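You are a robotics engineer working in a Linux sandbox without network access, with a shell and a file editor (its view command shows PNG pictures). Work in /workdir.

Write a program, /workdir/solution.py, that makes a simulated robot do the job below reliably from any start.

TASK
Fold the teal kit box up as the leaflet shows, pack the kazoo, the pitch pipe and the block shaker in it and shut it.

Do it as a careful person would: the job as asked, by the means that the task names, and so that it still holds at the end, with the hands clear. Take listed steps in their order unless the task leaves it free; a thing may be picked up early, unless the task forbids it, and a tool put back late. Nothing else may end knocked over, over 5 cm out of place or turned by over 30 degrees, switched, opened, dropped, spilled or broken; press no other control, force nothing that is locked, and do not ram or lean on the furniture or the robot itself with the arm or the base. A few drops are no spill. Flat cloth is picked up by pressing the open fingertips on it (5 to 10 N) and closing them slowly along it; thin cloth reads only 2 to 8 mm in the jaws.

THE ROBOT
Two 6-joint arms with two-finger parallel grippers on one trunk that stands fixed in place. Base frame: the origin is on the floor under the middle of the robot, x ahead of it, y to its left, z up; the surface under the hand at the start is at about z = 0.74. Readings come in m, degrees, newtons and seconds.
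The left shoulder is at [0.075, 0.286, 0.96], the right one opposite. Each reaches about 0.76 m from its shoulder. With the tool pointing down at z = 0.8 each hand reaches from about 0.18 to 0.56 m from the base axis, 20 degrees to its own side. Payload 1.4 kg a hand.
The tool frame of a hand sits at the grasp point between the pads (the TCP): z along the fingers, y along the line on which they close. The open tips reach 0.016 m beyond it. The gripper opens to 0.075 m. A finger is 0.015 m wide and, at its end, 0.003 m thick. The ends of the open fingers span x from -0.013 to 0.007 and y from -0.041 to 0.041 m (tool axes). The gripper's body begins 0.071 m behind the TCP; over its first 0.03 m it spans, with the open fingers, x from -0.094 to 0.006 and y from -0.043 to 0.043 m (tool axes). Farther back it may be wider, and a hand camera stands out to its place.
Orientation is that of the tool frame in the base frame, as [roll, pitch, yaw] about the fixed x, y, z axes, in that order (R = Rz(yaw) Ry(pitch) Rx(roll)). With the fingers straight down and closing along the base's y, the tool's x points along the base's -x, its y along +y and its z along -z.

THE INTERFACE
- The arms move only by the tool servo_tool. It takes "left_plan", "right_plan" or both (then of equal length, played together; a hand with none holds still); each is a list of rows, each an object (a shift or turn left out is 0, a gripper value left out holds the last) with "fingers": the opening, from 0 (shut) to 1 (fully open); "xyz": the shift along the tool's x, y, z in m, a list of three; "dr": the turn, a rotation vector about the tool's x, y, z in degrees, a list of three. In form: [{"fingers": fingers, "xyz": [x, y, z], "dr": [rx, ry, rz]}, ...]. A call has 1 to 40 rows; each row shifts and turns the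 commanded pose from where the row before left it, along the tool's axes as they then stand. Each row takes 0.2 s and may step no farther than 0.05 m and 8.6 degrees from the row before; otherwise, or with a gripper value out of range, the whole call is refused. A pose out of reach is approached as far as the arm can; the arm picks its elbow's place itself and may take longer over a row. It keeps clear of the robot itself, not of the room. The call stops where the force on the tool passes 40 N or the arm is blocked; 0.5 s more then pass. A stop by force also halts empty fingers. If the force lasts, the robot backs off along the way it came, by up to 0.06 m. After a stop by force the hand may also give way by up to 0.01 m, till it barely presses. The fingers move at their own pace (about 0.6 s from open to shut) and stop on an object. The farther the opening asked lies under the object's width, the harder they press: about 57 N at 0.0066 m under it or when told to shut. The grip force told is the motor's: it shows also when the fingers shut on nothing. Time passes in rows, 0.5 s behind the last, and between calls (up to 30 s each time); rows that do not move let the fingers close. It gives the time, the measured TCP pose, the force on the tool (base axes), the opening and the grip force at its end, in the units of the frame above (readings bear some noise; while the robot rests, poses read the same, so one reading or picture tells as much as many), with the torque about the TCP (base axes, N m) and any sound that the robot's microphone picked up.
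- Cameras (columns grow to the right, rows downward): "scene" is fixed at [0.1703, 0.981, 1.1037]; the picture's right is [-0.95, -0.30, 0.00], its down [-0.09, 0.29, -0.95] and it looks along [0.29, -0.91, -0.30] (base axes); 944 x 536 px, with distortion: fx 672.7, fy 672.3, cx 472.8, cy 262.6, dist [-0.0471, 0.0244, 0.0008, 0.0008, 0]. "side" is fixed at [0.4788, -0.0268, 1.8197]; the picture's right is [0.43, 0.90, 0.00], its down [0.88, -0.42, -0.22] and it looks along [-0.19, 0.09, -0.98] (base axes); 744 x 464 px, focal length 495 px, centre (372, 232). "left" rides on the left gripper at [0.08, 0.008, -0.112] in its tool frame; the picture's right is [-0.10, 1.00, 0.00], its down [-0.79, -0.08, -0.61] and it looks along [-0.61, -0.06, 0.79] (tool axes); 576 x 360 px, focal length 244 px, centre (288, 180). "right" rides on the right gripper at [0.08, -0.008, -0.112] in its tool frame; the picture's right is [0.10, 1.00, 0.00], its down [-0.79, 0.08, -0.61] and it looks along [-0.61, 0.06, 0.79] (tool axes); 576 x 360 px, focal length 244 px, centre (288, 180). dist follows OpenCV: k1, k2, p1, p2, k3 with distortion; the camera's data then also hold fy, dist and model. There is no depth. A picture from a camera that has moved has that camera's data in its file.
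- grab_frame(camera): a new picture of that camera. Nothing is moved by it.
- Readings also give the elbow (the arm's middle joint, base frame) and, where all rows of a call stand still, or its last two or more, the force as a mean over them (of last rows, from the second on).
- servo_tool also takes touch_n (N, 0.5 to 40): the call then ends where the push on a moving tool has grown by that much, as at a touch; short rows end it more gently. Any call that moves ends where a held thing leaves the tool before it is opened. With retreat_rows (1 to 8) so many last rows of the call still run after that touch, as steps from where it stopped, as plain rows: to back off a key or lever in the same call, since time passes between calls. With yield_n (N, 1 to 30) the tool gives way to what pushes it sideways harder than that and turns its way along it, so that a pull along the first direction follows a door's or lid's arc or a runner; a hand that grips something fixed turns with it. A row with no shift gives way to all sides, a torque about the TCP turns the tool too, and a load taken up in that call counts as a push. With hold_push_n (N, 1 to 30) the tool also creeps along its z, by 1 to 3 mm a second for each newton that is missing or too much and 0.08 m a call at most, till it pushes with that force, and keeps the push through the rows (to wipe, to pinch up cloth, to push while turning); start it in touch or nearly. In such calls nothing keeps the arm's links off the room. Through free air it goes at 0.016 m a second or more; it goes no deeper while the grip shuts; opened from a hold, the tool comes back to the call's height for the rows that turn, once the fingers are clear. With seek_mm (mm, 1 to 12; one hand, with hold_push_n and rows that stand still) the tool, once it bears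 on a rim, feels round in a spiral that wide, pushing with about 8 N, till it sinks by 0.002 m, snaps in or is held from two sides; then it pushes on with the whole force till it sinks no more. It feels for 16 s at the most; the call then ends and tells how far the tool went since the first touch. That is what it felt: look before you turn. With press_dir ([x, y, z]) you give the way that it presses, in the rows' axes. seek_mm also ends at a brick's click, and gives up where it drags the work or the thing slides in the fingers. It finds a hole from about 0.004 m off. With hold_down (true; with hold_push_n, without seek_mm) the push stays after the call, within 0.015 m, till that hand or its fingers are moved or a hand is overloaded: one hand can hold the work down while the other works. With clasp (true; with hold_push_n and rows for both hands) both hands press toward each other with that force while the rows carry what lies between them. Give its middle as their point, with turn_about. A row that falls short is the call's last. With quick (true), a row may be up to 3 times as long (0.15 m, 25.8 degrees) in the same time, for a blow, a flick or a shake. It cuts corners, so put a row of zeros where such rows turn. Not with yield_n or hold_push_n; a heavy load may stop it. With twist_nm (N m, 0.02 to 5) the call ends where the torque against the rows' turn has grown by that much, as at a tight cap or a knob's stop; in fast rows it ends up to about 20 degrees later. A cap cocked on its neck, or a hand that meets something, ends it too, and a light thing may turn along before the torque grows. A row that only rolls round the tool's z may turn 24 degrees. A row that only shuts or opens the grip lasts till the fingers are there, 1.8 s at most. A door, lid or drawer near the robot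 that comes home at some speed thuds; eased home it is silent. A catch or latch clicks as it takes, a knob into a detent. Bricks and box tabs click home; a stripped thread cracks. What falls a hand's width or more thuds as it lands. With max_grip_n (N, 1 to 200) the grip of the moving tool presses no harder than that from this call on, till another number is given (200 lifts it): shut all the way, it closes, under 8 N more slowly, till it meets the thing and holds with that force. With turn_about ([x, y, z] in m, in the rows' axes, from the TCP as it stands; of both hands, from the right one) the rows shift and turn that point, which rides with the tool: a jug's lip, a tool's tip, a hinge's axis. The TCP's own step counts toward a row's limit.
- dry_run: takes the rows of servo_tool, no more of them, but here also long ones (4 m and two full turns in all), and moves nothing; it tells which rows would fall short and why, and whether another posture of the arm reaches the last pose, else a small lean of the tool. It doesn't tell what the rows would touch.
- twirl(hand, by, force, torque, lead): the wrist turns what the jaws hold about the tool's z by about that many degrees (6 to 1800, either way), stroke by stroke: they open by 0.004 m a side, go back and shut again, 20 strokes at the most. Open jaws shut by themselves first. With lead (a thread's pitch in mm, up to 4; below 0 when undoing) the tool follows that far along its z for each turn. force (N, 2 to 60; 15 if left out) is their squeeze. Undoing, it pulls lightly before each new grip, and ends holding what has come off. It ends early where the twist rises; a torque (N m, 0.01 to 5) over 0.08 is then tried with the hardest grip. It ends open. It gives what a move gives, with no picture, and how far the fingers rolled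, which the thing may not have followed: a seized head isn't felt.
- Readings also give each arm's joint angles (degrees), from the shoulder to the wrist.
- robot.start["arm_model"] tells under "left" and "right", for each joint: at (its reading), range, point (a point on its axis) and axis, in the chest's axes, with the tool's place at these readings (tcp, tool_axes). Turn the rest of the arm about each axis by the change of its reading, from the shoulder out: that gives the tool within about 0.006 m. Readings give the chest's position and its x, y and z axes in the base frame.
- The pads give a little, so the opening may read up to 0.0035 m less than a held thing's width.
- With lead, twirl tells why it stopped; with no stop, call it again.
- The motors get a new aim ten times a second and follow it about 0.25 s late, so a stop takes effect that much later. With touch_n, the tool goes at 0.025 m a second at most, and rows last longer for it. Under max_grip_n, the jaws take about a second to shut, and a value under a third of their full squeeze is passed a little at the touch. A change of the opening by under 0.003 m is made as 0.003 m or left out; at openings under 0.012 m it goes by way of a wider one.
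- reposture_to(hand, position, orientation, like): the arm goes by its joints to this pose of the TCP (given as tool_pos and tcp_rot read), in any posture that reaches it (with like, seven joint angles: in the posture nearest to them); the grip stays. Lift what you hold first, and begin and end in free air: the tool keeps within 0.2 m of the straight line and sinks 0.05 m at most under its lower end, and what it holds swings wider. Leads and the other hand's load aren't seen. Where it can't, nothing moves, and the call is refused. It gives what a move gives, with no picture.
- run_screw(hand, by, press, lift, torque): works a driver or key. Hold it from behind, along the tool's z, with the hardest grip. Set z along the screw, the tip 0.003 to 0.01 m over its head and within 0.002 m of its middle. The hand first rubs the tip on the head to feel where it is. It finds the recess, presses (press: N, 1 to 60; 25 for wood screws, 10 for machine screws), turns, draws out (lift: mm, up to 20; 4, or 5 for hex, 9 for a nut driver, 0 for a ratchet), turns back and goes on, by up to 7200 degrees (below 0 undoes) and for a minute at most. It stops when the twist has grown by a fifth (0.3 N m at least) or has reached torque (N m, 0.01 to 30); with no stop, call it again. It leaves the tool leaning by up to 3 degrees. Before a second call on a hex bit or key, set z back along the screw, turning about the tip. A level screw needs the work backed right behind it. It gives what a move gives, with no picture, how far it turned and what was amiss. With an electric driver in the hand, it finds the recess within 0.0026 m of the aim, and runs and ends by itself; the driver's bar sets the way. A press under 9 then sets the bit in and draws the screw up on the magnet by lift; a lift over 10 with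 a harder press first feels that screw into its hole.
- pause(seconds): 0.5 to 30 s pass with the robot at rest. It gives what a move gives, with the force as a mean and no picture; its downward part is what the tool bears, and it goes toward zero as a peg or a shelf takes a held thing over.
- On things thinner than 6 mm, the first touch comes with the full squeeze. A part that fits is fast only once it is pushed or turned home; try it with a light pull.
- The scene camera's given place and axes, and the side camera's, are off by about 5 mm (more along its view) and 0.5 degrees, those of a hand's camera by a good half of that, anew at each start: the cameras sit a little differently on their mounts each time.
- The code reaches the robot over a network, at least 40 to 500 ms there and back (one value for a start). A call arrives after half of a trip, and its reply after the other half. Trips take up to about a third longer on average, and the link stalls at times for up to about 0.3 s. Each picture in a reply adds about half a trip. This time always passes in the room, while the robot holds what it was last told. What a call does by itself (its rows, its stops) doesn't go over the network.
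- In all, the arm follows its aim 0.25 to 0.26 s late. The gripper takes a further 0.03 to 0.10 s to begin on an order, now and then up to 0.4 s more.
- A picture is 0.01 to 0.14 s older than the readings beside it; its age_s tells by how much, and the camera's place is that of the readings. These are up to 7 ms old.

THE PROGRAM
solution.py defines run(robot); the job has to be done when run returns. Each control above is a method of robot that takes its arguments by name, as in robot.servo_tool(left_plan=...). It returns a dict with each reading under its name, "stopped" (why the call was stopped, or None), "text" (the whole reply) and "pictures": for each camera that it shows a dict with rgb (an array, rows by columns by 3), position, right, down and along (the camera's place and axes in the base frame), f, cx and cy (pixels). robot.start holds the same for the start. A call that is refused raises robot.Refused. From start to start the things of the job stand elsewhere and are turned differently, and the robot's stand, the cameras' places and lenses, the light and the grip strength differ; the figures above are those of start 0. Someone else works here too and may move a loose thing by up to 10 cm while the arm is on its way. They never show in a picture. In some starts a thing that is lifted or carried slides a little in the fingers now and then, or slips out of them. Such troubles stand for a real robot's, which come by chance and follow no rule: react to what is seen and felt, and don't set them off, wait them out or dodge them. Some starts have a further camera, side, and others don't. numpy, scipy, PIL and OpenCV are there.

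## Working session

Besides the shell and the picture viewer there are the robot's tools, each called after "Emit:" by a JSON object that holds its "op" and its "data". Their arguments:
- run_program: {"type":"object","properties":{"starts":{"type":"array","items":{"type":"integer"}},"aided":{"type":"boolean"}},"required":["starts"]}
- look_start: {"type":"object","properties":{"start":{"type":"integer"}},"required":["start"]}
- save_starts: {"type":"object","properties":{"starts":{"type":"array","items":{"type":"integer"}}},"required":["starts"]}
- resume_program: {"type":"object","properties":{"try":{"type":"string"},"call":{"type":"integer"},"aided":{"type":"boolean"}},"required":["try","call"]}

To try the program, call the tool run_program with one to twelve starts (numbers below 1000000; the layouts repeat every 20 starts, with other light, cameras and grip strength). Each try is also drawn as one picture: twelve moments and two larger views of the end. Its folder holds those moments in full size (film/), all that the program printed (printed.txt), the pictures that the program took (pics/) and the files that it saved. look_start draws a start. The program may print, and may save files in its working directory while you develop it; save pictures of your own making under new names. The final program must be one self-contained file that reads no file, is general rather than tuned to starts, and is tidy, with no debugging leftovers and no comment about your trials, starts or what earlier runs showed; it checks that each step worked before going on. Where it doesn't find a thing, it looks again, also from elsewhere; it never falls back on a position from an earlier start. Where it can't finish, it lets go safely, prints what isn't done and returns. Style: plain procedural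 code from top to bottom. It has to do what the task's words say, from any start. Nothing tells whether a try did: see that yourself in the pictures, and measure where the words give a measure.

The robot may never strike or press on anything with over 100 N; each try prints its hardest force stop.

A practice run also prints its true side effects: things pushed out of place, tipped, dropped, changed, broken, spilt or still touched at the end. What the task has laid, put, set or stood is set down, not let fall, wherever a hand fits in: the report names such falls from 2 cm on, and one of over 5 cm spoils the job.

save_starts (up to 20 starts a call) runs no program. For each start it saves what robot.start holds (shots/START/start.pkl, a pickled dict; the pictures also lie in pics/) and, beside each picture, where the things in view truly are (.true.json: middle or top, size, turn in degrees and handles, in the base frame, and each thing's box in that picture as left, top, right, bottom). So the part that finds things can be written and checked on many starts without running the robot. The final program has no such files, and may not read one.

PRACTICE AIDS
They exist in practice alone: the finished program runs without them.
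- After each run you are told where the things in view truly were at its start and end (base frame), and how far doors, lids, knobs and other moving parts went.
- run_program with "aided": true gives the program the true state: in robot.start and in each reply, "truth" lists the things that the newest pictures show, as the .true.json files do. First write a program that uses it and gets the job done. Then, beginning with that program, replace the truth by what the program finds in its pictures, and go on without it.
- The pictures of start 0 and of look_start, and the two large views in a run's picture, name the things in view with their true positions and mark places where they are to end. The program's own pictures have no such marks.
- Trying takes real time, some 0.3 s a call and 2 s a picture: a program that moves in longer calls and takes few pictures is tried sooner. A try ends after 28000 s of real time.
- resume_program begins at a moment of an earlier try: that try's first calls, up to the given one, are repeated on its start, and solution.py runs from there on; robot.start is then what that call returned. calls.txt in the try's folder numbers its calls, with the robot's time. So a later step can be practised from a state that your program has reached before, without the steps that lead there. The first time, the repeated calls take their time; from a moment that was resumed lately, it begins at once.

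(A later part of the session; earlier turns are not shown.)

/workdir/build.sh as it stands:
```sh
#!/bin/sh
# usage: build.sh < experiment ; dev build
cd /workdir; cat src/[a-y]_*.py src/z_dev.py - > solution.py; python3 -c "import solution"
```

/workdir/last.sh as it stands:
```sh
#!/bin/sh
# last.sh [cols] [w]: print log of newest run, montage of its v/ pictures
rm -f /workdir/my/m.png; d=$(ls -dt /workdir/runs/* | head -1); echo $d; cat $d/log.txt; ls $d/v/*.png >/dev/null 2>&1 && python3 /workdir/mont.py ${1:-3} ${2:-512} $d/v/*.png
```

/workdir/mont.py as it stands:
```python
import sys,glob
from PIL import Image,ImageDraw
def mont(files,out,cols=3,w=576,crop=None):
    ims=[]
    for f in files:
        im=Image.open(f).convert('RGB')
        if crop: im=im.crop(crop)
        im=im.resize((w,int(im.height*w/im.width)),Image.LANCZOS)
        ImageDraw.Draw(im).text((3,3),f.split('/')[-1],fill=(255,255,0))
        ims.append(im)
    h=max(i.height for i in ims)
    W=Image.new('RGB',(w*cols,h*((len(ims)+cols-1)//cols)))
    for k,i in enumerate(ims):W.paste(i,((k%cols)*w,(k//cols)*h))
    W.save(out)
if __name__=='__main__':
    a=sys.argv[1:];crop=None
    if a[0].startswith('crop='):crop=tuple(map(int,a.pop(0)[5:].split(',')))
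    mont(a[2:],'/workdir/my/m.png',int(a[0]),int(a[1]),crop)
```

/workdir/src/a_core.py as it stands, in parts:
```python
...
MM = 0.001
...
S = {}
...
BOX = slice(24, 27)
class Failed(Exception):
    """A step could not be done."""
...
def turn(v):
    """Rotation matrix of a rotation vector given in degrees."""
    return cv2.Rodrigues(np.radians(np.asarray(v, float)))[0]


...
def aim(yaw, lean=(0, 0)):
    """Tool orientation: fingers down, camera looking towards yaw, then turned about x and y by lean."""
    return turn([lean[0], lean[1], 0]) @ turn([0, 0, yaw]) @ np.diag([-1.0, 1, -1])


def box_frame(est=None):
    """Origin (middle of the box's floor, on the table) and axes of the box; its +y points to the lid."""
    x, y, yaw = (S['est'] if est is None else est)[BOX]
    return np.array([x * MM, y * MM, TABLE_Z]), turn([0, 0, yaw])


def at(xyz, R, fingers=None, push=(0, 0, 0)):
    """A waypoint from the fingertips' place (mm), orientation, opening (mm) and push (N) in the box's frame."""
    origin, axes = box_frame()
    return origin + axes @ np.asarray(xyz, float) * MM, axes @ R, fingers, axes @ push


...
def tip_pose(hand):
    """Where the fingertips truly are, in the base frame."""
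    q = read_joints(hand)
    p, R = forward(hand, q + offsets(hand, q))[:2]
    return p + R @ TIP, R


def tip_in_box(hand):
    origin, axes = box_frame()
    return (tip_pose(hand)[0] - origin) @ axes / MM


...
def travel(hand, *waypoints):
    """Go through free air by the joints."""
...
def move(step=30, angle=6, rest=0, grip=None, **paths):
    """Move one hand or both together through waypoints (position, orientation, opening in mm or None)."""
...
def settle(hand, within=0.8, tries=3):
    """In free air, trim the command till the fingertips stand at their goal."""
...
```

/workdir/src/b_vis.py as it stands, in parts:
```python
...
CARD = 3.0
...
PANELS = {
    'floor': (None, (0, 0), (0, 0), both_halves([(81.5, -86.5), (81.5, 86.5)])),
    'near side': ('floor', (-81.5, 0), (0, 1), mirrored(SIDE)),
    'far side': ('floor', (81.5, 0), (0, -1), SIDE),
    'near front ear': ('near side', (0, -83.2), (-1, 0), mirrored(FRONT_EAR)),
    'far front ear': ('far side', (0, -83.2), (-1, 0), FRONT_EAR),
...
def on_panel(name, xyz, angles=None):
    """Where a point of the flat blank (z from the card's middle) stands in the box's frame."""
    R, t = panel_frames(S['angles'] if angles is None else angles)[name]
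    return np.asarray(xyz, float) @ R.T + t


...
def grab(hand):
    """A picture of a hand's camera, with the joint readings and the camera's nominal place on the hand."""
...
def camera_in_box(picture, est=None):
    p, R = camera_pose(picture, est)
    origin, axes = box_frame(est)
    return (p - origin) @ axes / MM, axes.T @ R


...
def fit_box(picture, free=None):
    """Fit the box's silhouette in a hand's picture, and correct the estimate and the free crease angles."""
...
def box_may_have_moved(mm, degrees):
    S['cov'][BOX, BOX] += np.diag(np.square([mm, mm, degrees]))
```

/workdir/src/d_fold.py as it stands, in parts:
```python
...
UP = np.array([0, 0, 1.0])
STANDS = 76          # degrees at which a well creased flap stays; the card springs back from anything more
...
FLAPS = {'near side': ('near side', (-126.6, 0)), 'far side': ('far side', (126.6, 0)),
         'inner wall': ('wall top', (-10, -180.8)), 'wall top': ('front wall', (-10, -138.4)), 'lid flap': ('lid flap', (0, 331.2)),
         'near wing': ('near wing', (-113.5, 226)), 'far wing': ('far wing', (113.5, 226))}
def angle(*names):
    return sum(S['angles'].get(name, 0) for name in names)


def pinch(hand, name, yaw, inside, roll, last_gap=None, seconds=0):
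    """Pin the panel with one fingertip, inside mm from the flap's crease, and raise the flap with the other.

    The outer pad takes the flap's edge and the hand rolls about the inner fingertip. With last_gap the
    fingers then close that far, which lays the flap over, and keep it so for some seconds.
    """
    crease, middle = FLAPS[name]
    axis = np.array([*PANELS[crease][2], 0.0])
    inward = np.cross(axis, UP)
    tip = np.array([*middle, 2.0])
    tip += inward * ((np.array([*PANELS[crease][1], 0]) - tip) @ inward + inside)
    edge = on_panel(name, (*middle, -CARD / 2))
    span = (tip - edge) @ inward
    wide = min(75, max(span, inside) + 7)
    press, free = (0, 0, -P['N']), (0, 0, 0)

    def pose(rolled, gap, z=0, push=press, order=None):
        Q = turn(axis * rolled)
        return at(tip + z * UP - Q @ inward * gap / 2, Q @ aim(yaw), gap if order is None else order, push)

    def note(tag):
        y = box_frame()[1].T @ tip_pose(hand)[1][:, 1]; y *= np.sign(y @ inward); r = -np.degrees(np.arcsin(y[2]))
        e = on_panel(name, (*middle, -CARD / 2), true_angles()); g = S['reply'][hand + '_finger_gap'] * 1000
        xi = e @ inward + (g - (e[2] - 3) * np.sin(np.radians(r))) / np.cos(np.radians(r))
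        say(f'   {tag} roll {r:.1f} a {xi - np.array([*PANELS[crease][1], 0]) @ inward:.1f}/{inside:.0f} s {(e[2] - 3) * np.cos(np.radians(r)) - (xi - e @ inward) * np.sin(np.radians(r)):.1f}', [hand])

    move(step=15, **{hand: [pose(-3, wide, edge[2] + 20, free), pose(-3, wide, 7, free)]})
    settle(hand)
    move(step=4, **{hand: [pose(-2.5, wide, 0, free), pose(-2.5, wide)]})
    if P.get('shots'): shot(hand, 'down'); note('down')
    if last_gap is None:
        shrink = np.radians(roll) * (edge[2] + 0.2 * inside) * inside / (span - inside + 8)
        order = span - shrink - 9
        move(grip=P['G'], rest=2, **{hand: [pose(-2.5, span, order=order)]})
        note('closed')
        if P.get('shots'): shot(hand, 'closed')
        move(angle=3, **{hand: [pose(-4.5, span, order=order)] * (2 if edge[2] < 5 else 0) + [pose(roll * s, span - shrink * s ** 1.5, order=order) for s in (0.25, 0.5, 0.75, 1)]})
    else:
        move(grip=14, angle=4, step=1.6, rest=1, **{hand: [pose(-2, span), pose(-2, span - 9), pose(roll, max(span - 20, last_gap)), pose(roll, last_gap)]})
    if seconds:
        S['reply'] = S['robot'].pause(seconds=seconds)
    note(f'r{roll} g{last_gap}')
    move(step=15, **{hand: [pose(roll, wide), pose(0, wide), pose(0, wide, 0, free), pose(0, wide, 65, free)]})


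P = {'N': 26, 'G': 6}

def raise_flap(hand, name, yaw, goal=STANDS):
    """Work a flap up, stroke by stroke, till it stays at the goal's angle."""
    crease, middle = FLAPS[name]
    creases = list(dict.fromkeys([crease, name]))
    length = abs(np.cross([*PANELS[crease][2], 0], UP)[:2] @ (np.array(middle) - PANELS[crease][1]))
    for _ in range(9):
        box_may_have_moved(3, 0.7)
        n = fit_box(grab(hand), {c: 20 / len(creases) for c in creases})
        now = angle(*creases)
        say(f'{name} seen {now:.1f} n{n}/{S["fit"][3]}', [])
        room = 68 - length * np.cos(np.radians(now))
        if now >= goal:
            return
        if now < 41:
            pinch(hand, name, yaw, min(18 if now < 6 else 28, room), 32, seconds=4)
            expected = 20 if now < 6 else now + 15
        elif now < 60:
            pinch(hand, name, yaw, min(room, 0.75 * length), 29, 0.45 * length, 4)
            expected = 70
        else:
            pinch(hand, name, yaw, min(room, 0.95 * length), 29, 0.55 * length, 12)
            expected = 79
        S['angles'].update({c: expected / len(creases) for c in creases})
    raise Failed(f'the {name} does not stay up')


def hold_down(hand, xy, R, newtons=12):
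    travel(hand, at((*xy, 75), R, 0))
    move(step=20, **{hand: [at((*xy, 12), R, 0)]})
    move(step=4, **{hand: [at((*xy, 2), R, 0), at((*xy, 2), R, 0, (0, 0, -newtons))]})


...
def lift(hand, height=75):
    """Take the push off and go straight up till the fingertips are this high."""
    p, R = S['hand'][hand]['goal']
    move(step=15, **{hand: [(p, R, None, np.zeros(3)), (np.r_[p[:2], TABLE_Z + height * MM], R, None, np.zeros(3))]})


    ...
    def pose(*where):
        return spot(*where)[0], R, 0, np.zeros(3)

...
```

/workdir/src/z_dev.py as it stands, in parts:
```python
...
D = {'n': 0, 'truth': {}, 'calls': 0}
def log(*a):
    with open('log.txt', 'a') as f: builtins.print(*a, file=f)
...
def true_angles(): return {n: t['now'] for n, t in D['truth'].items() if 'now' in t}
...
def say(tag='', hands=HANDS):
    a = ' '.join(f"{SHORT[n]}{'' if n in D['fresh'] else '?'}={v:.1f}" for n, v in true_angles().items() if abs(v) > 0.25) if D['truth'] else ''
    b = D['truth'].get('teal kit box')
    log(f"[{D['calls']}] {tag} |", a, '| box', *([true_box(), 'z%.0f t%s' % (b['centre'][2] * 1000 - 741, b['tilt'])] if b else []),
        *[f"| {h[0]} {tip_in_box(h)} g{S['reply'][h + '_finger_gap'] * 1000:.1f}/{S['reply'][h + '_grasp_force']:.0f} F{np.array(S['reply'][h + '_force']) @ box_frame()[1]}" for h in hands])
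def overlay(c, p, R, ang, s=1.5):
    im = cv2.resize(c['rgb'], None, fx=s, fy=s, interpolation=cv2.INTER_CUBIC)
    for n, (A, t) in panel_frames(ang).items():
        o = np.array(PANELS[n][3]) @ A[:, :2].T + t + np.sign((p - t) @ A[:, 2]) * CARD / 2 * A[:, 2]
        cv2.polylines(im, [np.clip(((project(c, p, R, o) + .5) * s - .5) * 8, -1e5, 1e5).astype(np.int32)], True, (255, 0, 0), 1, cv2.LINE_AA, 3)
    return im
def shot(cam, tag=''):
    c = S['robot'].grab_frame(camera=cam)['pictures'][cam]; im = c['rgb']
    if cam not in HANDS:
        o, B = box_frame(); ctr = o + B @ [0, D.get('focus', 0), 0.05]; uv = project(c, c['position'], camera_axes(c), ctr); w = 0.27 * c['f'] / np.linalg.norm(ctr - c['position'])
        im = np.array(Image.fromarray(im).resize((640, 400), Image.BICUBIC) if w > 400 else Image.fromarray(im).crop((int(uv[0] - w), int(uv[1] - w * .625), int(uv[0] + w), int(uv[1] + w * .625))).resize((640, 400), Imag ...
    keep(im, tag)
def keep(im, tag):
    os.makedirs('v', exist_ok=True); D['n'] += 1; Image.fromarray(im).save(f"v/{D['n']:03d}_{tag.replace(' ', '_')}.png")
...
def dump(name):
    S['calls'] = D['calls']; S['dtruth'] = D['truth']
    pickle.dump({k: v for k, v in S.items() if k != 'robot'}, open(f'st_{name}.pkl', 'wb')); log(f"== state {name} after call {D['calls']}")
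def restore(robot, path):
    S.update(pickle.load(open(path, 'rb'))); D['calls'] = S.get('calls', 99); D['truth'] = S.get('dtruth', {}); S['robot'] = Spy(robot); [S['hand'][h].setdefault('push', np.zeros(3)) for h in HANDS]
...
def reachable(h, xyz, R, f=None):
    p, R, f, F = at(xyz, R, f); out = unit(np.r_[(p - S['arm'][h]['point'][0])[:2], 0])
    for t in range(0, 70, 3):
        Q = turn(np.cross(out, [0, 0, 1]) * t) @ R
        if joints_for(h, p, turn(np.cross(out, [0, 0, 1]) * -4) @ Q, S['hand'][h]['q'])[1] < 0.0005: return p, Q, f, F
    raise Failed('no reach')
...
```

```bash
cd /workdir
python3 - <<'E'
s=open('/workdir/src/d_fold.py').read()
a=s.index("    move(step=15, **{hand: [pose(-3, wide, edge[2] + 20"); b=s.index("    if seconds:")
s=s[:a]+'''    move(step=15, grip=200, **{hand: [pose(-2, wide, edge[2] + 20, free), pose(-2, wide, 6, free)]})
    settle(hand)
    move(step=4, **{hand: [pose(-2, wide, 1, free), pose(-2, wide)]})
    if last_gap is None:
        shrink = np.radians(roll) * (edge[2] + 0.2 * inside) * inside / (span - inside + 8)
        order = span - shrink - 9
        if edge[2] < 4:
            move(grip=16, rest=4, **{hand: [pose(-2, wide, order=order - 5)]})
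            move(angle=0.8, **{hand: [pose(4, span, order=order - 5)]})
        else:
            move(grip=P['G'], rest=2, **{hand: [pose(-2, span, order=order)]})
        note('closed')
        move(angle=3, grip=P['G'], **{hand: [pose(roll * s, span - shrink * s ** 1.5, order=order) for s in (0.25, 0.5, 0.75, 1)]})
    else:
        move(grip=P['G2'], angle=4, step=1.6, rest=1, **{hand: [pose(-2, span), pose(-2, span - 9), pose(roll, max(span - 20, last_gap)), pose(roll, last_gap)]})
'''+s[b:]
s=s.replace("P = {'N': 26, 'G': 6}","P = {'N': 18, 'G': 7, 'G2': 14}").replace("max(span, inside) + 7","max(span, inside) + 6").replace("min(18 if now < 6 else 28, room)","min(24 if now < 6 else 28, room)")
s=s.replace("pose(roll, wide), pose(0, wide), pose(0, wide, 0, free), pose(0, wide, 65, free)","pose(roll, wide), pose(roll, wide, push=(0, 0, -10)), pose(0, wide, push=(0, 0, -10)), pose(0, wide, 2, free), pose(0, wide, 65, free)")
open('/workdir/src/d_fold.py','w').write(s)
E
cat > exp.py <<'E'
def exp(robot):
    restore(robot, '/workdir/runs/033_start13/st_seated.pkl'); D['focus'] = 0.2; S['angles'].update(true_angles())
    R = aim(-90)
    travel('left', reachable('left', (0, 200, 150), aim(0), 75)); c = grab('left'); box_may_have_moved(4, 1); log(fit_box(c), S['fit'][2:], S['est'][BOX])
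    travel('left', at((0, 160, 60), R, 70)); move(step=10, left=[at((0, 160, 8), R, 70)])
    move(step=4, left=[at((0, 160, 3), R, 70), at((0, 160, 3), R, 70, (0, 0, -10)), at((0, 160, 3), R, 70, (-4, 0, -10)), at((-30, 160, 3), aim(-85), 70, (-4, 0, -10))], rest=2); say('dragged', ['left'])
    lift('left'); S['est'][BOX] += [-30, 3, 2]
    travel('left', reachable('left', (0, 200, 150), aim(0), 75)); c = grab('left'); box_may_have_moved(15, 4); log(fit_box(c), S['fit'][2:], S['est'][BOX])
    for name, yaw in (('near wing', -90), ('far wing', -90), ('lid flap', 0)):
        x, y = FLAPS[name][1]
        travel('left', at((x * 0.7, y - (30 if not x else 0), 80), aim(yaw), 75))
        raise_flap('left', name, yaw)
        shot('scene', name); shot('left', name); dump(name.replace(' ', ''))
E
./build.sh < exp.py
```

```text
(no output)
```

Emit:
{"op": "resume_program", "data": {"try": "033_start13", "call": 264, "aided": true}}

```text
start 13: the program ran to its end; ended at 890 s after 94 calls; force stops 0; side effects: none; picture: runs/038_start13/film.png
truly, at the start (base frame, m): teal kit box middle [0.365, 0.103, 0.741], turned -3.0 degrees; kazoo middle [0.323, -0.196, 0.753], turned 91.0 degrees; teal kit box inside top [0.365, 0.104, 0.743], turned -3.0 degrees; pitch pipe middle [0.555, -0.205, 0.749], turned 166.0 degrees; block shaker middle [0.412, -0.341, 0.755], turned -123.0 degrees; teal kit box left side middle [0.261, 0.108, 0.741], turned to 0.0 degrees (shut 90.0, open 0.0); teal kit box front wall middle [0.359, -0.007, 0.741], turned to -0.0 degrees (shut 90.0, open 0.0); teal kit box left front ear middle [0.255, -0.003, 0.741], turned to -0.0 degrees (shut 90.0, open 0.0); teal kit box wall top middle [0.357, -0.032,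 0.741], turned to -0.0 degrees (shut 90.0, open 0.0); teal kit box inner wall middle [0.356, -0.058, 0.741], turned to 0.0 degrees (shut 90.0, open 0.0); teal kit box back wall middle [0.371, 0.212, 0.741], turned to -0.0 degrees (shut 90.0, open 0.0); teal kit box right side middle [0.469, 0.097, 0.741], turned to 0.0 degrees (shut 90.0, open 0.0); teal kit box left back ear middle [0.267, 0.217, 0.741], turned to 0.0 degrees (shut 90.0, open 0.0); teal kit box right front ear middle [0.462, -0.015, 0.741], turned to -0.0 degrees (shut 90.0, open 0.0); teal kit box right back ear middle [0.475, 0.205, 0.741], turned to 0.0 degrees (shut 90.0, open 0.0); leaflet middle [0.61, 0.089, 0.873], turned -91.0 degrees
truly, at the end (base frame, m): teal kit box middle [0.356, 0.1, 0.742], turned -4.0 degrees; kazoo middle [0.323, -0.196, 0.753], turned 91.0 degrees; teal kit box inside top [0.356, 0.102, 0.743], turned -4.0 degrees; pitch pipe middle [0.555, -0.205, 0.749], turned 166.0 degrees; block shaker middle [0.412, -0.341, 0.755], turned -123.0 degrees; teal kit box left lid wing middle [0.288, 0.321, 0.758], turned to 73.1 degrees (shut 90.0, open 0.0); teal kit box lid middle [0.37, 0.313, 0.741], turned to 0.0 degrees (shut 90.0, open 0.0); teal kit box lid flap middle [0.376, 0.412, 0.742], turned to 0.1 degrees (shut 90.0, open 0.0); teal kit box left back ear middle [0.305, 0.19, 0.765], turned to 82.9 degrees (shut 90.0, open 0.0); teal kit box back wall middle [0.363, 0.209, 0.742], turned to -0.0 degrees (shut 90.0, open 0.0); teal kit box right lid wing middle [0.464, 0.31, 0.742], turned to 0.0 degrees (shut 90.0, open 0.0); teal kit box right back ear middle [0.42, 0.187, 0.764], turned to 70.8 degrees (shut 90.0, open 0.0); teal kit box left side middle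 [0.274, 0.105, 0.764], turned to 88.7 degrees (shut 90.0, open 0.0); teal kit box right side middle [0.438, 0.095, 0.764], turned to 88.7 degrees (shut 90.0, open 0.0); yellow patch lead middle [0.345, -0.557, 0.743]; blue patch lead middle [0.265, -0.557, 0.743]
truly, parts that move: teal kit box left side turns from 90 (shut) to 0 (open) degrees: 0 at the start, 0 to 88.7 on the way, 88.7 at the end; teal kit box front wall turns from 90 (shut) to 0 (open) degrees: -0 at the start, -0 to -0 on the way, -0 at the end; teal kit box left front ear turns from 90 (shut) to 0 (open) degrees: -0 at the start, -0 to -0 on the way, -0 at the end; teal kit box wall top turns from 90 (shut) to 0 (open) degrees: -0 at the start, -0 to 81.4 on the way, 81.4 at the end; teal kit box inner wall turns from 90 (shut) to 0 (open) degrees: 0 at the start, 0 to 97.6 on the way, 97.6 at the end; teal kit box back wall turns from 90 (shut) to 0 (open) degrees: -0 at the start, -0.1 to -0 on the way, -0 at the end; teal kit box right side turns from 90 (shut) to 0 (open) degrees: 0 at the start, 0 to 88.7 on the way, 88.7 at the end; teal kit box left back ear turns from 90 (shut) to 0 (open) degrees: 0 at the start, 0 to 82.9 on the way, 82.9 at the end
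```

```bash
cd /workdir; ./last.sh 3 600 | sed 's/nS=.*IW[?]*=[0-9.]* //;s/fS=.*fBE[?]*=[0-9.]* //' 
```

```text
/workdir/runs/038_start13
200 (200, 239, array([-2.8,  1.5,  1.8, -0.4, -0.1,  0.5])) [373.5  89.3  -7.3]
[269] dragged | | box [357. 101.  -3.] z1 t0 | l [-34.1 160.8   0.4] g68.5/0 F[ 5.8 -0.5  9.5]
183 (183, 202, array([-8.6, -1.7,  1.2, -0.2, -0.1, -1.7])) [359.1  94.9  -3.6]
[274] near wing seen 1.2 n142/158 | | box [357. 101.  -3.] z1 t0
[281]    closed roll 4.1 a 18.1/24 s -0.5 | nW=10.1 | box [356. 101.  -3.] z1 t0 | l [-85.8 226.    2.3] g54.4/12 F[-2.6 -3.  18.2]
[283]    r32 gNone roll 32.4 a 20.7/24 s -28.2 | nW=9.0 | box [356. 101.  -3.] z1 t0 | l [-80.2 225.8  14.1] g49.6/0 F[-2.3  0.2 13.9]
[285] near wing seen 8.3 n134/169 | nW=9.0 | box [356. 101.  -3.] z1 t0
[289]    closed roll -1.8 a 22.0/28 s 4.7 | nW=9.1 | box [356. 101.  -3.] z1 t0 | l [-82.9 224.3  -0.9] g58.2/14 F[-4.4 -0.9 21.8]
[291]    r32 gNone roll 32.4 a 19.6/28 s -24.0 | nW=15.2 | box [356. 101.  -3.] z1 t0 | l [-74.7 223.8  14. ] g50.2/0 F[-1.2 -0.3 15.4]
[293] near wing seen 13.6 n137/156 | nW=15.2 | box [356. 101.  -3.] z1 t0
[299]    closed roll -1.5 a 21.9/28 s 8.2 | nW=15.3 | box [356. 101.  -3.] z1 t0 | l [-82.8 224.2  -1. ] g57.3/14 F[-3.5  0.3 20.1]
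[301]    r32 gNone roll 33.6 a 19.3/28 s -23.2 | nW=18.3 | box [357. 100.  -3.] z1 t0 | l [-78.6 224.5  14.4] g49.9/0 F[-2.1  0.3 14.3]
[303] near wing seen 17.0 n135/163 | nW=18.3 | box [357. 100.  -3.] z1 t0
[308]    closed roll -2.0 a 23.1/28 s 10.6 | nW=18.3 | box [356. 100.  -3.] z1 t0 | l [-81.9 222.6  -1.1] g57.9/4 F[-4.   0.4 19.8]
[310]    r32 gNone roll 32.9 a 17.9/28 s 3.8 | nW=59.6 | box [357. 100.  -3.] z1 t0 | l [-76.6 223.1  13.4] g47.4/0 F[-1.9 -0.8 14.1]
[312] near wing seen 29.9 n139/156 | nW=31.7 | box [357. 100.  -3.] z1 t0
[318]    closed roll -1.6 a 21.4/28 s 17.9 | nW=31.7 | box [357. 100.  -4.] z1 t0 | l [-80.6 223.6  -1. ] g52.8/13 F[-1.9 -1.6 20.2]
[320]    r32 gNone roll 33.3 a 15.5/28 s 13.1 | nW=74.5 | box [357. 100.  -4.] z1 t0 | l [-76.  223.9  11.8] g40.6/0 F[-3.5  1.1 14.5]
[322] near wing seen 40.5 n137/151 | nW=41.5 | box [357. 100.  -4.] z1 t0
[328]    closed roll -2.0 a 20.8/28 s 28.6 | nW=53.8 | box [357. 100.  -4.] z1 t0 | l [-76.3 224.7  -1.1] g42.6/3 F[-4.2 -0.6 21.2]
[330]    r32 gNone roll 32.5 a 21.2/28 s 19.2 | nW=95.7 | box [357. 100.  -4.] z1 t0 | l [-69.1 223.7   9.7] g34.9/0 F[-1.7  0.9 15.6]
[332] near wing seen 53.9 n131/149 | nW=54.5 | box [357. 100.  -4.] z1 t0
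[339]    r29 g16.425 roll 31.1 a 18.0/27 s 25.9 | nW=120.4 | box [356. 100.  -4.] z1 t0 | l [-64.6 224.2   4.8] g16.6/1 F[-0.7 -1.4 14.5]
[341] near wing seen 68.8 n136/153 | nW=69.7 | box [356. 100.  -4.] z1 t0
[348]    r29 g20.075000000000003 roll 31.4 a 24.8/35 s 22.3 | nW=121.5 | box [356. 100.  -4.] z1 t0 | l [-60.7 224.9   5.9] g21.8/0 F[-1.8 -0.4 14.4]
[350] near wing seen 71.2 n137/152 | nW=72.0 | box [356. 100.  -4.] z1 t0
[356]    r29 g20.075000000000003 roll 31.1 a 25.4/35 s 22.1 | nW=123.3 | box [356. 100.  -4.] z1 t0 | l [-60.2 224.4   5.6] g21.1/3 F[-1.7  0.1 15.9]
ERR Failed('the near wing does not stay up') ["exp:raise_flap('left', name, yaw)"]
[357] end | nW=73.1 | box [356. 100.  -4.] z1 t0 | l [-68.6 226.6  67.8] g54.1/0 F[-0.6  0.1 -1.7] | r [ -24.  -479.8  199.8] g0.0/36 F[ 2.4 -0.8  0.5]
```

```bash
cd /workdir && python3 - <<'E'
s=open('/workdir/src/d_fold.py').read()
a=s.index("def pinch("); b=s.index("def hold_down(")
s=s[:a]+'''def gap_of(hand):
    return S['reply'][hand + '_finger_gap'] / MM


def pinch(hand, name, R, over):
    """Pin the panel with one fingertip and raise its flap with the other; tell the angle it should spring back to.

    The outer pad takes the flap's edge and the hand rolls about the inner fingertip. Once the flap is steep
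    enough for its edge to slide up the pad, closing the fingers lays it over, by at most over mm.
    """
    crease, middle = FLAPS[name]
    axis = np.array([*PANELS[crease][2], 0.0])
    inward = np.cross(axis, UP)
    depth = (np.array([*PANELS[crease][1], 0]) - [*middle, 0]) @ inward
    hinge = np.array([*middle, 2.0]) + depth * inward
    edge = on_panel(name, (*middle, -CARD / 2))
    outside = max(0, (hinge - edge) @ inward)
    inside = min(36, 69 - outside)
    wide = min(75, outside + inside + 6 + edge[2] / 5)

    def pose(roll, gap, order, push=18, z=0):
        Q = turn(axis * roll)
        return at(hinge + inside * inward + z * UP - Q @ inward * gap / 2, Q @ R, order, (0, 0, -push))

    def note(tag):
        y = box_frame()[1].T @ tip_pose(hand)[1][:, 1]; y *= np.sign(y @ inward); r = -np.degrees(np.arcsin(y[2]))
        D['notes'].append(f"{tag} r{r:.0f} i{(tip_in_box(hand) + y * gap_of(hand) / 2 - hinge) @ inward:.0f}/{inside:.0f} g{gap_of(hand):.1f}/{S['reply'][hand + '_grasp_force']:.0f} F{S['reply'][hand + '_force'][2]:.0f} A{sum(true_angles().get(c, 0) for c in {crease, name}):.0f}")

    D['notes'] = []
    move(step=15, grip=200, **{hand: [pose(-2, wide, wide, 0, edge[2] + 20), pose(-2, wide, wide, 0, 6)]})
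    settle(hand)
    move(step=4, **{hand: [pose(-2, wide, wide, 0, 1), pose(-2, wide, wide)]})
    span = outside + inside
    move(grip=16 if edge[2] < 4 else 9, rest=3, **{hand: [pose(-2, span, span - 15)]})
    gap = gap_of(hand); note('closed')
    if edge[2] < 4:
        move(angle=0.8, **{hand: [pose(4, gap, gap - 10)]}); note('up')
    rolled = np.radians(ROLL)
    rise = min(0.8, (edge[2] + inside * np.sin(rolled)) / depth)
    end = min(gap - 3, inside * np.cos(rolled) + depth * np.sqrt(1 - rise ** 2) + gap - span)
    move(angle=3, grip=9, **{hand: [pose(ROLL * s, gap + (end - gap) * s ** 1.5, gap + (end - gap) * s ** 1.5 - 10)
                                    for s in np.linspace(0.25, 1, 7)]}); note('rolled')
    least = inside * np.cos(rolled) - over
    while gap_of(hand) < gap - 2.5 and gap_of(hand) > least + 2:
        gap = gap_of(hand)
        move(step=1.5, grip=P['G2'], rest=1, **{hand: [pose(ROLL, max(least, gap - 8), max(least, gap - 13), 22)]}); note('c')
    gap = gap_of(hand)
    laid = gap < inside * np.cos(rolled) + 4
    S['reply'] = S['robot'].pause(seconds=12 if laid else 4); note('held')
    move(step=8, grip=200, **{hand: [pose(ROLL, wide, wide, 12), pose(ROLL, wide, wide, 0), pose(ROLL, wide, wide, 0, 15)]})
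    move(step=15, **{hand: [pose(0, wide, wide, 0, 70)]})
    log('    ', ' | '.join(D['notes']))
    return 76 if laid else 15 + 0.6 * np.degrees(np.arctan2(edge[2], outside)) + 10


P = {'G2': 11}
ROLL = 32


def raise_flap(hand, name, R, goal=STANDS, over=16):
    """Work a flap up, stroke by stroke, till it stays at the goal's angle."""
    crease, middle = FLAPS[name]
    shares = {name: 1} if crease == name else {crease: 0.85, name: 0.15}
    for _ in range(7):
        box_may_have_moved(3, 0.7)
        n = fit_box(grab(hand), {c: 20 * share for c, share in shares.items()})
        now = angle(*shares)
        say(f'{name} seen {now:.1f} n{n}/{S["fit"][3]}', [])
        if now >= goal:
            return
        expected = pinch(hand, name, R, over)
        S['angles'].update({c: expected * share for c, share in shares.items()})
    raise Failed(f'the {name} does not stay up')


'''+s[b:]
open('/workdir/src/d_fold.py','w').write(s)
s=open('exp.py').read()
s=s.replace("raise_flap('left', name, yaw)","raise_flap('left', name, aim(yaw))").replace("at((-30, 160, 3), aim(-85)","at((-42, 160, 3), aim(-85)").replace("[-30, 3, 2]","[-28, 3, 3]")
open('exp.py','w').write(s)
E
./build.sh < exp.py
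```

```text
(no output)
```

Emit:
{"op": "resume_program", "data": {"try": "033_start13", "call": 264, "aided": true}}

```text
start 13: the program ran to its end; ended at 1119 s after 183 calls; force stops 0; side effects: none; picture: runs/039_start13/film.png
truly, at the start (base frame, m): teal kit box middle [0.365, 0.103, 0.741], turned -3.0 degrees; kazoo middle [0.323, -0.196, 0.753], turned 91.0 degrees; teal kit box inside top [0.365, 0.104, 0.743], turned -3.0 degrees; pitch pipe middle [0.555, -0.205, 0.749], turned 166.0 degrees; block shaker middle [0.412, -0.341, 0.755], turned -123.0 degrees; teal kit box left side middle [0.261, 0.108, 0.741], turned to 0.0 degrees (shut 90.0, open 0.0); teal kit box front wall middle [0.359, -0.007, 0.741], turned to -0.0 degrees (shut 90.0, open 0.0); teal kit box left front ear middle [0.255, -0.003, 0.741], turned to -0.0 degrees (shut 90.0, open 0.0); teal kit box wall top middle [0.357, -0.032, 0.741], turned to -0.0 degrees (shut 90.0, open 0.0); teal kit box inner wall middle [0.356, -0.058, 0.741], turned to 0.0 degrees (shut 90.0, open 0.0); teal kit box back wall middle [0.371, 0.212, 0.741], turned to -0.0 degrees (shut 90.0, open 0.0); teal kit box right side middle [0.469, 0.097, 0.741], turned to 0.0 degrees (shut 90.0, open 0.0); teal kit box left back ear middle [0.267, 0.217, 0.741], turned to 0.0 degrees (shut 90.0, open 0.0); teal kit box right front ear middle [0.462, -0.015, 0.741], turned to -0.0 degrees (shut 90.0, open 0.0); teal kit box right back ear middle [0.475, 0.205, 0.741], turned to 0.0 degrees (shut 90.0, open 0.0); leaflet middle [0.61, 0.089, 0.873], turned -91.0 degrees
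truly, at the end (base frame, m): teal kit box middle [0.33, 0.08, 0.741], turned 1.0 degrees; kazoo middle [0.323, -0.196, 0.753], turned 91.0 degrees; teal kit box inside top [0.33, 0.082, 0.743], turned 1.0 degrees; pitch pipe middle [0.555, -0.205, 0.749], turned 166.0 degrees; block shaker middle [0.412, -0.341, 0.755], turned -123.0 degrees; teal kit box lid flap middle [0.324, 0.376, 0.76], turned to 85.8 degrees (shut 90.0, open 0.0); teal kit box lid middle [0.326, 0.294, 0.741], turned to -0.0 degrees (shut 90.0, open 0.0); teal kit box right lid wing middle [0.404, 0.298, 0.759], turned to 86.4 degrees (shut 90.0, open 0.0); teal kit box left lid wing middle [0.245, 0.295, 0.758], turned to 77.9 degrees (shut 90.0, open 0.0); teal kit box back wall middle [0.328, 0.19, 0.741], turned to -0.0 degrees (shut 90.0, open 0.0); teal kit box right back ear middle [0.386, 0.173, 0.764], turned to 70.8 degrees (shut 90.0, open 0.0); teal kit box left back ear middle [0.271, 0.166, 0.764], turned to 82.5 degrees (shut 90.0, open 0.0); yellow patch lead middle [0.345, -0.557, 0.743]; blue patch lead middle [0.265, -0.557, 0.743]; red patch lead middle [0.425, -0.557, 0.743]; teal kit box left side middle [0.248, 0.079, 0.764], turned to 88.7 degrees (shut 90.0, open 0.0)
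truly, parts that move: teal kit box left side turns from 90 (shut) to 0 (open) degrees: 0 at the start, 0 to 88.7 on the way, 88.7 at the end; teal kit box front wall turns from 90 (shut) to 0 (open) degrees: -0 at the start, -0 to -0 on the way, -0 at the end; teal kit box left front ear turns from 90 (shut) to 0 (open) degrees: -0 at the start, -0 to -0 on the way, -0 at the end; teal kit box wall top turns from 90 (shut) to 0 (open) degrees: -0 at the start, -0 to 81.4 on the way, 81.4 at the end; teal kit box inner wall turns from 90 (shut) to 0 (open) degrees: 0 at the start, 0 to 97.6 on the way, 97.6 at the end; teal kit box back wall turns from 90 (shut) to 0 (open) degrees: -0 at the start, -0.1 to -0 on the way, -0 at the end; teal kit box right side turns from 90 (shut) to 0 (open) degrees: 0 at the start, 0 to 88.7 on the way, 88.7 at the end; teal kit box left back ear turns from 90 (shut) to 0 (open) degrees: 0 at the start, 0 to 82.9 on the way, 82.5 at the end
```

```bash
cd /workdir; ./last.sh 3 600 | sed 's/nS=.*IW[?]*=[0-9.]* //;s/fS=.*fBE[?]*=[0-9.]* //' 
```

```text
/workdir/runs/039_start13
191 (191, 231, array([-2.8,  1.6,  1.8, -0.4, -0.2,  0.5])) [373.6  89.2  -7.3]
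[269] dragged | | box [348. 102.  -2.] z1 t0 | l [-45.  161.    0.5] g68.5/0 F[ 5.6 -0.9  9.3]
232 (232, 244, array([ 1. , -3.5,  1.3, -0.2, -0. , -1.3])) [350.3  97.1  -3. ]
[274] near wing seen 2.0 n144/154 | | box [348. 102.  -2.] z1 t0
     closed r-1 i28/32 g63.0/14 F19 A0 | up r4 i26/32 g52.8/0 F18 A0 | rolled r33 i26/32 g41.9/0 F15 A0 | c r34 i25/32 g29.1/0 F19 A0 | c r34 i24/32 g17.3/0 F18 A0 | c r35 i24/32 g11.8/0 F19 A0 | held r35 i24/32 g11.8/0 F18 A0
[289] near wing seen 17.2 n119/155 | | box [347. 102.  -2.] z1 t0
     closed r-1 i29/34 g65.0/21 F22 A0 | rolled r33 i27/34 g37.8/0 F14 A1 | c r34 i26/34 g23.7/0 F17 A1 | c r34 i25/34 g13.1/0 F19 A1 | held r34 i25/34 g13.1/0 F18 A1
[302] near wing seen 16.3 n118/144 | nW=1.4 | box [345. 102.  -2.] z1 t0
     closed r-1 i27/34 g62.7/21 F23 A2 | rolled r33 i25/34 g35.2/0 F15 A3 | c r34 i24/34 g21.1/0 F18 A3 | c r35 i23/34 g13.4/0 F18 A3 | held r35 i23/34 g13.4/0 F17 A3
[315] near wing seen 17.0 n118/142 | nW=2.7 | box [343. 102.  -1.] z1 t0
     closed r-1 i30/34 g65.9/20 F20 A3 | rolled r33 i29/34 g49.6/0 F16 A27 | c r33 i29/34 g36.5/0 F20 A27 | c r34 i28/34 g25.0/0 F19 A27 | c r34 i27/34 g14.1/0 F18 A27 | held r34 i27/34 g14.1/0 F18 A27
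[329] near wing seen 24.9 n126/148 | nW=27.4 | box [342. 102.  -1.] z1 t0
     closed r-2 i29/35 g61.1/11 F19 A28 | rolled r34 i20/35 g33.6/0 F13 A88 | c r37 i14/35 g25.6/9 F16 A79 | c r38 i14/35 g25.6/8 F17 A80 | held r38 i14/35 g25.6/9 F17 A80
[342] near wing seen 43.9 n114/130 | nW=43.5 | box [349.  97.  -4.] z0 t0
     closed r-2 i29/36 g49.9/2 F18 A51 | rolled r33 i29/36 g30.4/0 F14 A111 | c r34 i26/36 g18.9/3 F20 A126 | c r35 i24/36 g15.7/4 F18 A131 | held r35 i23/36 g15.4/2 F19 A132
[355] near wing seen 77.9 n133/145 | nW=78.2 | box [349.  97.  -4.] z1 t0
== state nearwing after call 357
[359] far wing seen -2.1 n138/173 | nS?=88.7 FW?=89.4 nFE?=89.6 WT?=81.4 IW?=97.6 nW=78.2 | box [349.  97.  -4.] z1 t0
     closed r-2 i35/33 g71.0/15 F18 A1 | up r3 i37/33 g70.4/15 F19 A13 | rolled r32 i36/33 g50.9/0 F13 A6 | c r32 i38/33 g39.0/0 F22 A6 | c r32 i37/33 g26.9/0 F21 A6 | c r32 i36/33 g14.7/0 F20 A6 | c r33 i35/33 g10.6/0 F20 A6 | held r33 i35/33 g10.6/0 F19 A6
[374] far wing seen 13.0 n132/172 | nS?=88.7 FW?=89.4 nFE?=89.6 WT?=81.4 IW?=97.6 nW=78.2 fW=6.5 | box [349.  97.  -4.] z1 t0
     closed r-2 i36/33 g70.7/9 F18 A7 | rolled r32 i34/33 g44.2/0 F11 A16 | c r33 i35/33 g32.3/0 F20 A16 | c r32 i35/33 g20.2/0 F20 A16 | c r33 i34/33 g12.2/0 F20 A16 | held r33 i34/33 g12.2/0 F20 A16
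[388] far wing seen 16.0 n136/170 | nS?=88.7 FW?=89.4 nFE?=89.6 WT?=81.4 IW?=97.6 nW=78.1 fW=16.2 | box [348.  96.  -3.] z1 t0
     closed r-2 i34/33 g67.5/11 F19 A18 | rolled r32 i31/33 g40.6/0 F9 A63 | c r34 i32/33 g33.3/13 F19 A53 | c r34 i33/33 g33.0/14 F21 A53 | held r34 i33/33 g33.0/14 F21 A53
[401] far wing seen 33.8 n117/161 | nS?=88.7 FW?=89.4 nFE?=89.6 WT?=81.4 IW?=97.6 nW=77.9 fW=31.3 | box [331.  92.   1.] z0 t0
     closed r-2 i38/36 g65.0/8 F17 A32 | rolled r32 i37/36 g40.6/0 F14 A98 | c r32 i37/36 g28.5/0 F20 A116 | c r33 i33/36 g14.7/1 F16 A144 | held r33 i33/36 g14.7/0 F16 A145
[414] far wing seen 83.7 n104/161 | nW=77.9 fW=86.5 | box [329.  92.   1.] z1 t0
== state farwing after call 416
[418] lid flap seen 1.8 n157/169 | fS?=88.7 nBE=82.8 fFE?=89.6 fBE=70.8 nW=77.9 fW=86.5 | box [329.  92.   1.] z1 t0
     closed r-2 i32/33 g68.8/13 F19 A0 | up r3 i33/33 g68.5/14 F16 A9 | rolled r32 i26/33 g48.6/5 F17 A53 | c r34 i22/33 g38.7/8 F20 A43 | c r34 i22/33 g38.4/8 F21 A44 | held r34 i22/33 g38.4/8 F21 A44
[432] lid flap seen 32.4 n102/128 | nS?=88.7 FW?=89.4 nFE?=89.6 WT?=81.4 IW?=97.6 nW=77.9 LF=24.4 fW=86.4 | box [329.  78.   1.] z0 t0
     closed r-2 i34/36 g64.6/12 F20 A24 | rolled r31 i32/36 g39.0/0 F19 A95 | c r32 i32/36 g25.0/0 F21 A117 | c r33 i31/36 g14.7/0 F21 A144 | held r33 i31/36 g14.7/0 F20 A144
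[445] lid flap seen 76.7 n85/94 | fS?=88.7 nBE=82.5 fFE?=89.6 fBE=70.8 nW=77.9 LF=85.8 fW=86.4 | box [330.  80.   1.] z0 t0
== state lidflap after call 447
```

```bash
cd /workdir && python3 - <<'E'
s=open('/workdir/src/d_fold.py').read()
s=s.replace("inside = min(36, 69 - outside)","inside = min(P.get('a', 36), 69 - outside)")
open('/workdir/src/d_fold.py','w').write(s)
E
cat > exp.py <<'E'
def exp(robot):
    restore(robot, '/workdir/runs/039_start13/st_lidflap.pkl'); D['focus'] = 0.2; S['angles'].update(true_angles())
    P['a'] = 44; P['G2'] = 14
    for name, yaw in (('lid flap', 0), ('near wing', -90)):
        x, y = FLAPS[name][1]
        travel('left', at((x * 0.5, y - (60 if not x else 0), 80), aim(yaw), 75))
        c = grab('left'); box_may_have_moved(3, 1); log(fit_box(c), S['fit'][2:], S['est'][BOX]); keep(overlay(c, *camera_in_box(c), S['angles'], 1), 'r')
        pinch('left', name, aim(yaw), 36 if not x else 30); say(name); S['angles'].update(true_angles())
        shot('scene', name)
    dump('over')
E
./build.sh < exp.py
```

```text
(no output)
```

Emit:
{"op": "resume_program", "data": {"try": "039_start13", "call": 447, "aided": true}}

```text
start 13: the program ran to its end; ended at 1200 s after 31 calls; force stops 0; side effects: none; picture: runs/040_start13/film.png
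truly, at the start (base frame, m): teal kit box middle [0.365, 0.103, 0.741], turned -3.0 degrees; kazoo middle [0.323, -0.196, 0.753], turned 91.0 degrees; teal kit box inside top [0.365, 0.104, 0.743], turned -3.0 degrees; pitch pipe middle [0.555, -0.205, 0.749], turned 166.0 degrees; block shaker middle [0.412, -0.341, 0.755], turned -123.0 degrees; teal kit box left side middle [0.261, 0.108, 0.741], turned to 0.0 degrees (shut 90.0, open 0.0); teal kit box front wall middle [0.359, -0.007, 0.741], turned to -0.0 degrees (shut 90.0, open 0.0); teal kit box left front ear middle [0.255, -0.003, 0.741], turned to -0.0 degrees (shut 90.0, open 0.0); teal kit box wall top middle [0.357, -0.032, 0.741], turned to -0.0 degrees (shut 90.0, open 0.0); teal kit box inner wall middle [0.356, -0.058, 0.741], turned to 0.0 degrees (shut 90.0, open 0.0); teal kit box back wall middle [0.371, 0.212, 0.741], turned to -0.0 degrees (shut 90.0, open 0.0); teal kit box right side middle [0.469, 0.097, 0.741], turned to 0.0 degrees (shut 90.0, open 0.0); teal kit box left back ear middle [0.267, 0.217, 0.741], turned to 0.0 degrees (shut 90.0, open 0.0); teal kit box right front ear middle [0.462, -0.015, 0.741], turned to -0.0 degrees (shut 90.0, open 0.0); teal kit box right back ear middle [0.475, 0.205, 0.741], turned to 0.0 degrees (shut 90.0, open 0.0); leaflet middle [0.61, 0.089, 0.873], turned -91.0 degrees
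truly, at the end (base frame, m): teal kit box middle [0.329, 0.083, 0.742], turned 1.0 degrees; kazoo middle [0.323, -0.196, 0.753], turned 91.0 degrees; teal kit box inside top [0.329, 0.085, 0.743], turned 1.0 degrees; pitch pipe middle [0.555, -0.205, 0.749], turned 166.0 degrees; block shaker middle [0.412, -0.341, 0.755], turned -123.0 degrees; teal kit box left lid wing middle [0.251, 0.298, 0.759], turned to 96.4 degrees (shut 90.0, open 0.0); teal kit box lid middle [0.326, 0.296, 0.741], turned to 0.0 degrees (shut 90.0, open 0.0); teal kit box lid flap middle [0.325, 0.38, 0.759], turned to 80.7 degrees (shut 90.0, open 0.0); teal kit box left back ear middle [0.271, 0.168, 0.764], turned to 82.5 degrees (shut 90.0, open 0.0); teal kit box back wall middle [0.327, 0.192, 0.742], turned to -0.0 degrees (shut 90.0, open 0.0); teal kit box right lid wing middle [0.404, 0.3, 0.759], turned to 86.4 degrees (shut 90.0, open 0.0); teal kit box right back ear middle [0.386, 0.175, 0.764], turned to 70.8 degrees (shut 90.0, open 0.0); teal kit box left side middle [0.247, 0.082, 0.764], turned to 88.7 degrees (shut 90.0, open 0.0); teal kit box right side middle [0.411, 0.084, 0.764], turned to 88.7 degrees (shut 90.0, open 0.0); yellow patch lead middle [0.345, -0.557, 0.743]; blue patch lead middle [0.265, -0.557, 0.743]
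truly, parts that move: teal kit box left side turns from 90 (shut) to 0 (open) degrees: 0 at the start, 0 to 88.7 on the way, 88.7 at the end; teal kit box front wall turns from 90 (shut) to 0 (open) degrees: -0 at the start, -0 to -0 on the way, -0 at the end; teal kit box left front ear turns from 90 (shut) to 0 (open) degrees: -0 at the start, -0 to -0 on the way, -0 at the end; teal kit box wall top turns from 90 (shut) to 0 (open) degrees: -0 at the start, -0 to 81.4 on the way, 81.4 at the end; teal kit box inner wall turns from 90 (shut) to 0 (open) degrees: 0 at the start, 0 to 97.6 on the way, 97.6 at the end; teal kit box back wall turns from 90 (shut) to 0 (open) degrees: -0 at the start, -0.1 to -0 on the way, -0 at the end; teal kit box right side turns from 90 (shut) to 0 (open) degrees: 0 at the start, 0 to 88.7 on the way, 88.7 at the end; teal kit box left back ear turns from 90 (shut) to 0 (open) degrees: 0 at the start, 0 to 82.9 on the way, 82.5 at the end
```

```bash
cd /workdir; ./last.sh 2 600 | sed 's/nS=.*IW[?]*=[0-9.]* //;s/fS=.*fBE[?]*=[0-9.]* //' 
```

```text
/workdir/runs/040_start13
127 (127, 149, array([-0. ,  2.7,  0.4, -0.2, -0.1,  0.3])) [331.2  73.8   0.1]
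     closed r-3 i44/44 g47.0/10 F19 A88 | rolled r29 i46/44 g33.9/0 F18 A134 | c r30 i46/44 g19.8/0 F24 A158 | c r31 i46/44 g6.1/0 F22 A97 | c r31 i47/44 g0.0/8 F24 A96 | held r31 i47/44 g0.0/7 F23 A96
[462] lid flap | nW=77.9 LF=80.7 fW=86.4 | box [329.  83.   1.] z1 t0 | l [ -0.1 282.4  72.1] g61.4/0 F[ 1.8 -1.  -1.1] | r [ -35.5 -455.2  199.5] g0.0/36 F[ 3.2 -0.2  0.1]
143 (143, 165, array([-0.3, -1. , -0.9, -0.1,  0.1,  0.1])) [330.8  74.7   0.1]
     closed r-1 i36/44 g43.8/0 F20 A78 | rolled r33 i36/44 g31.4/0 F16 A120 | c r34 i33/44 g17.9/0 F17 A147 | c r36 i31/44 g9.3/26 F17 A161 | held r36 i31/44 g9.3/25 F17 A161
[477] near wing | nW=96.4 LF=80.7 fW=86.4 | box [329.  83.   1.] z1 t0 | l [-67.1 226.9  73. ] g66.6/0 F[ 2.9  0.4 -0.1] | r [ -34.6 -456.1  199.4] g0.0/35 F[ 2.3 -0.3  1.1]
== state over after call 478
```

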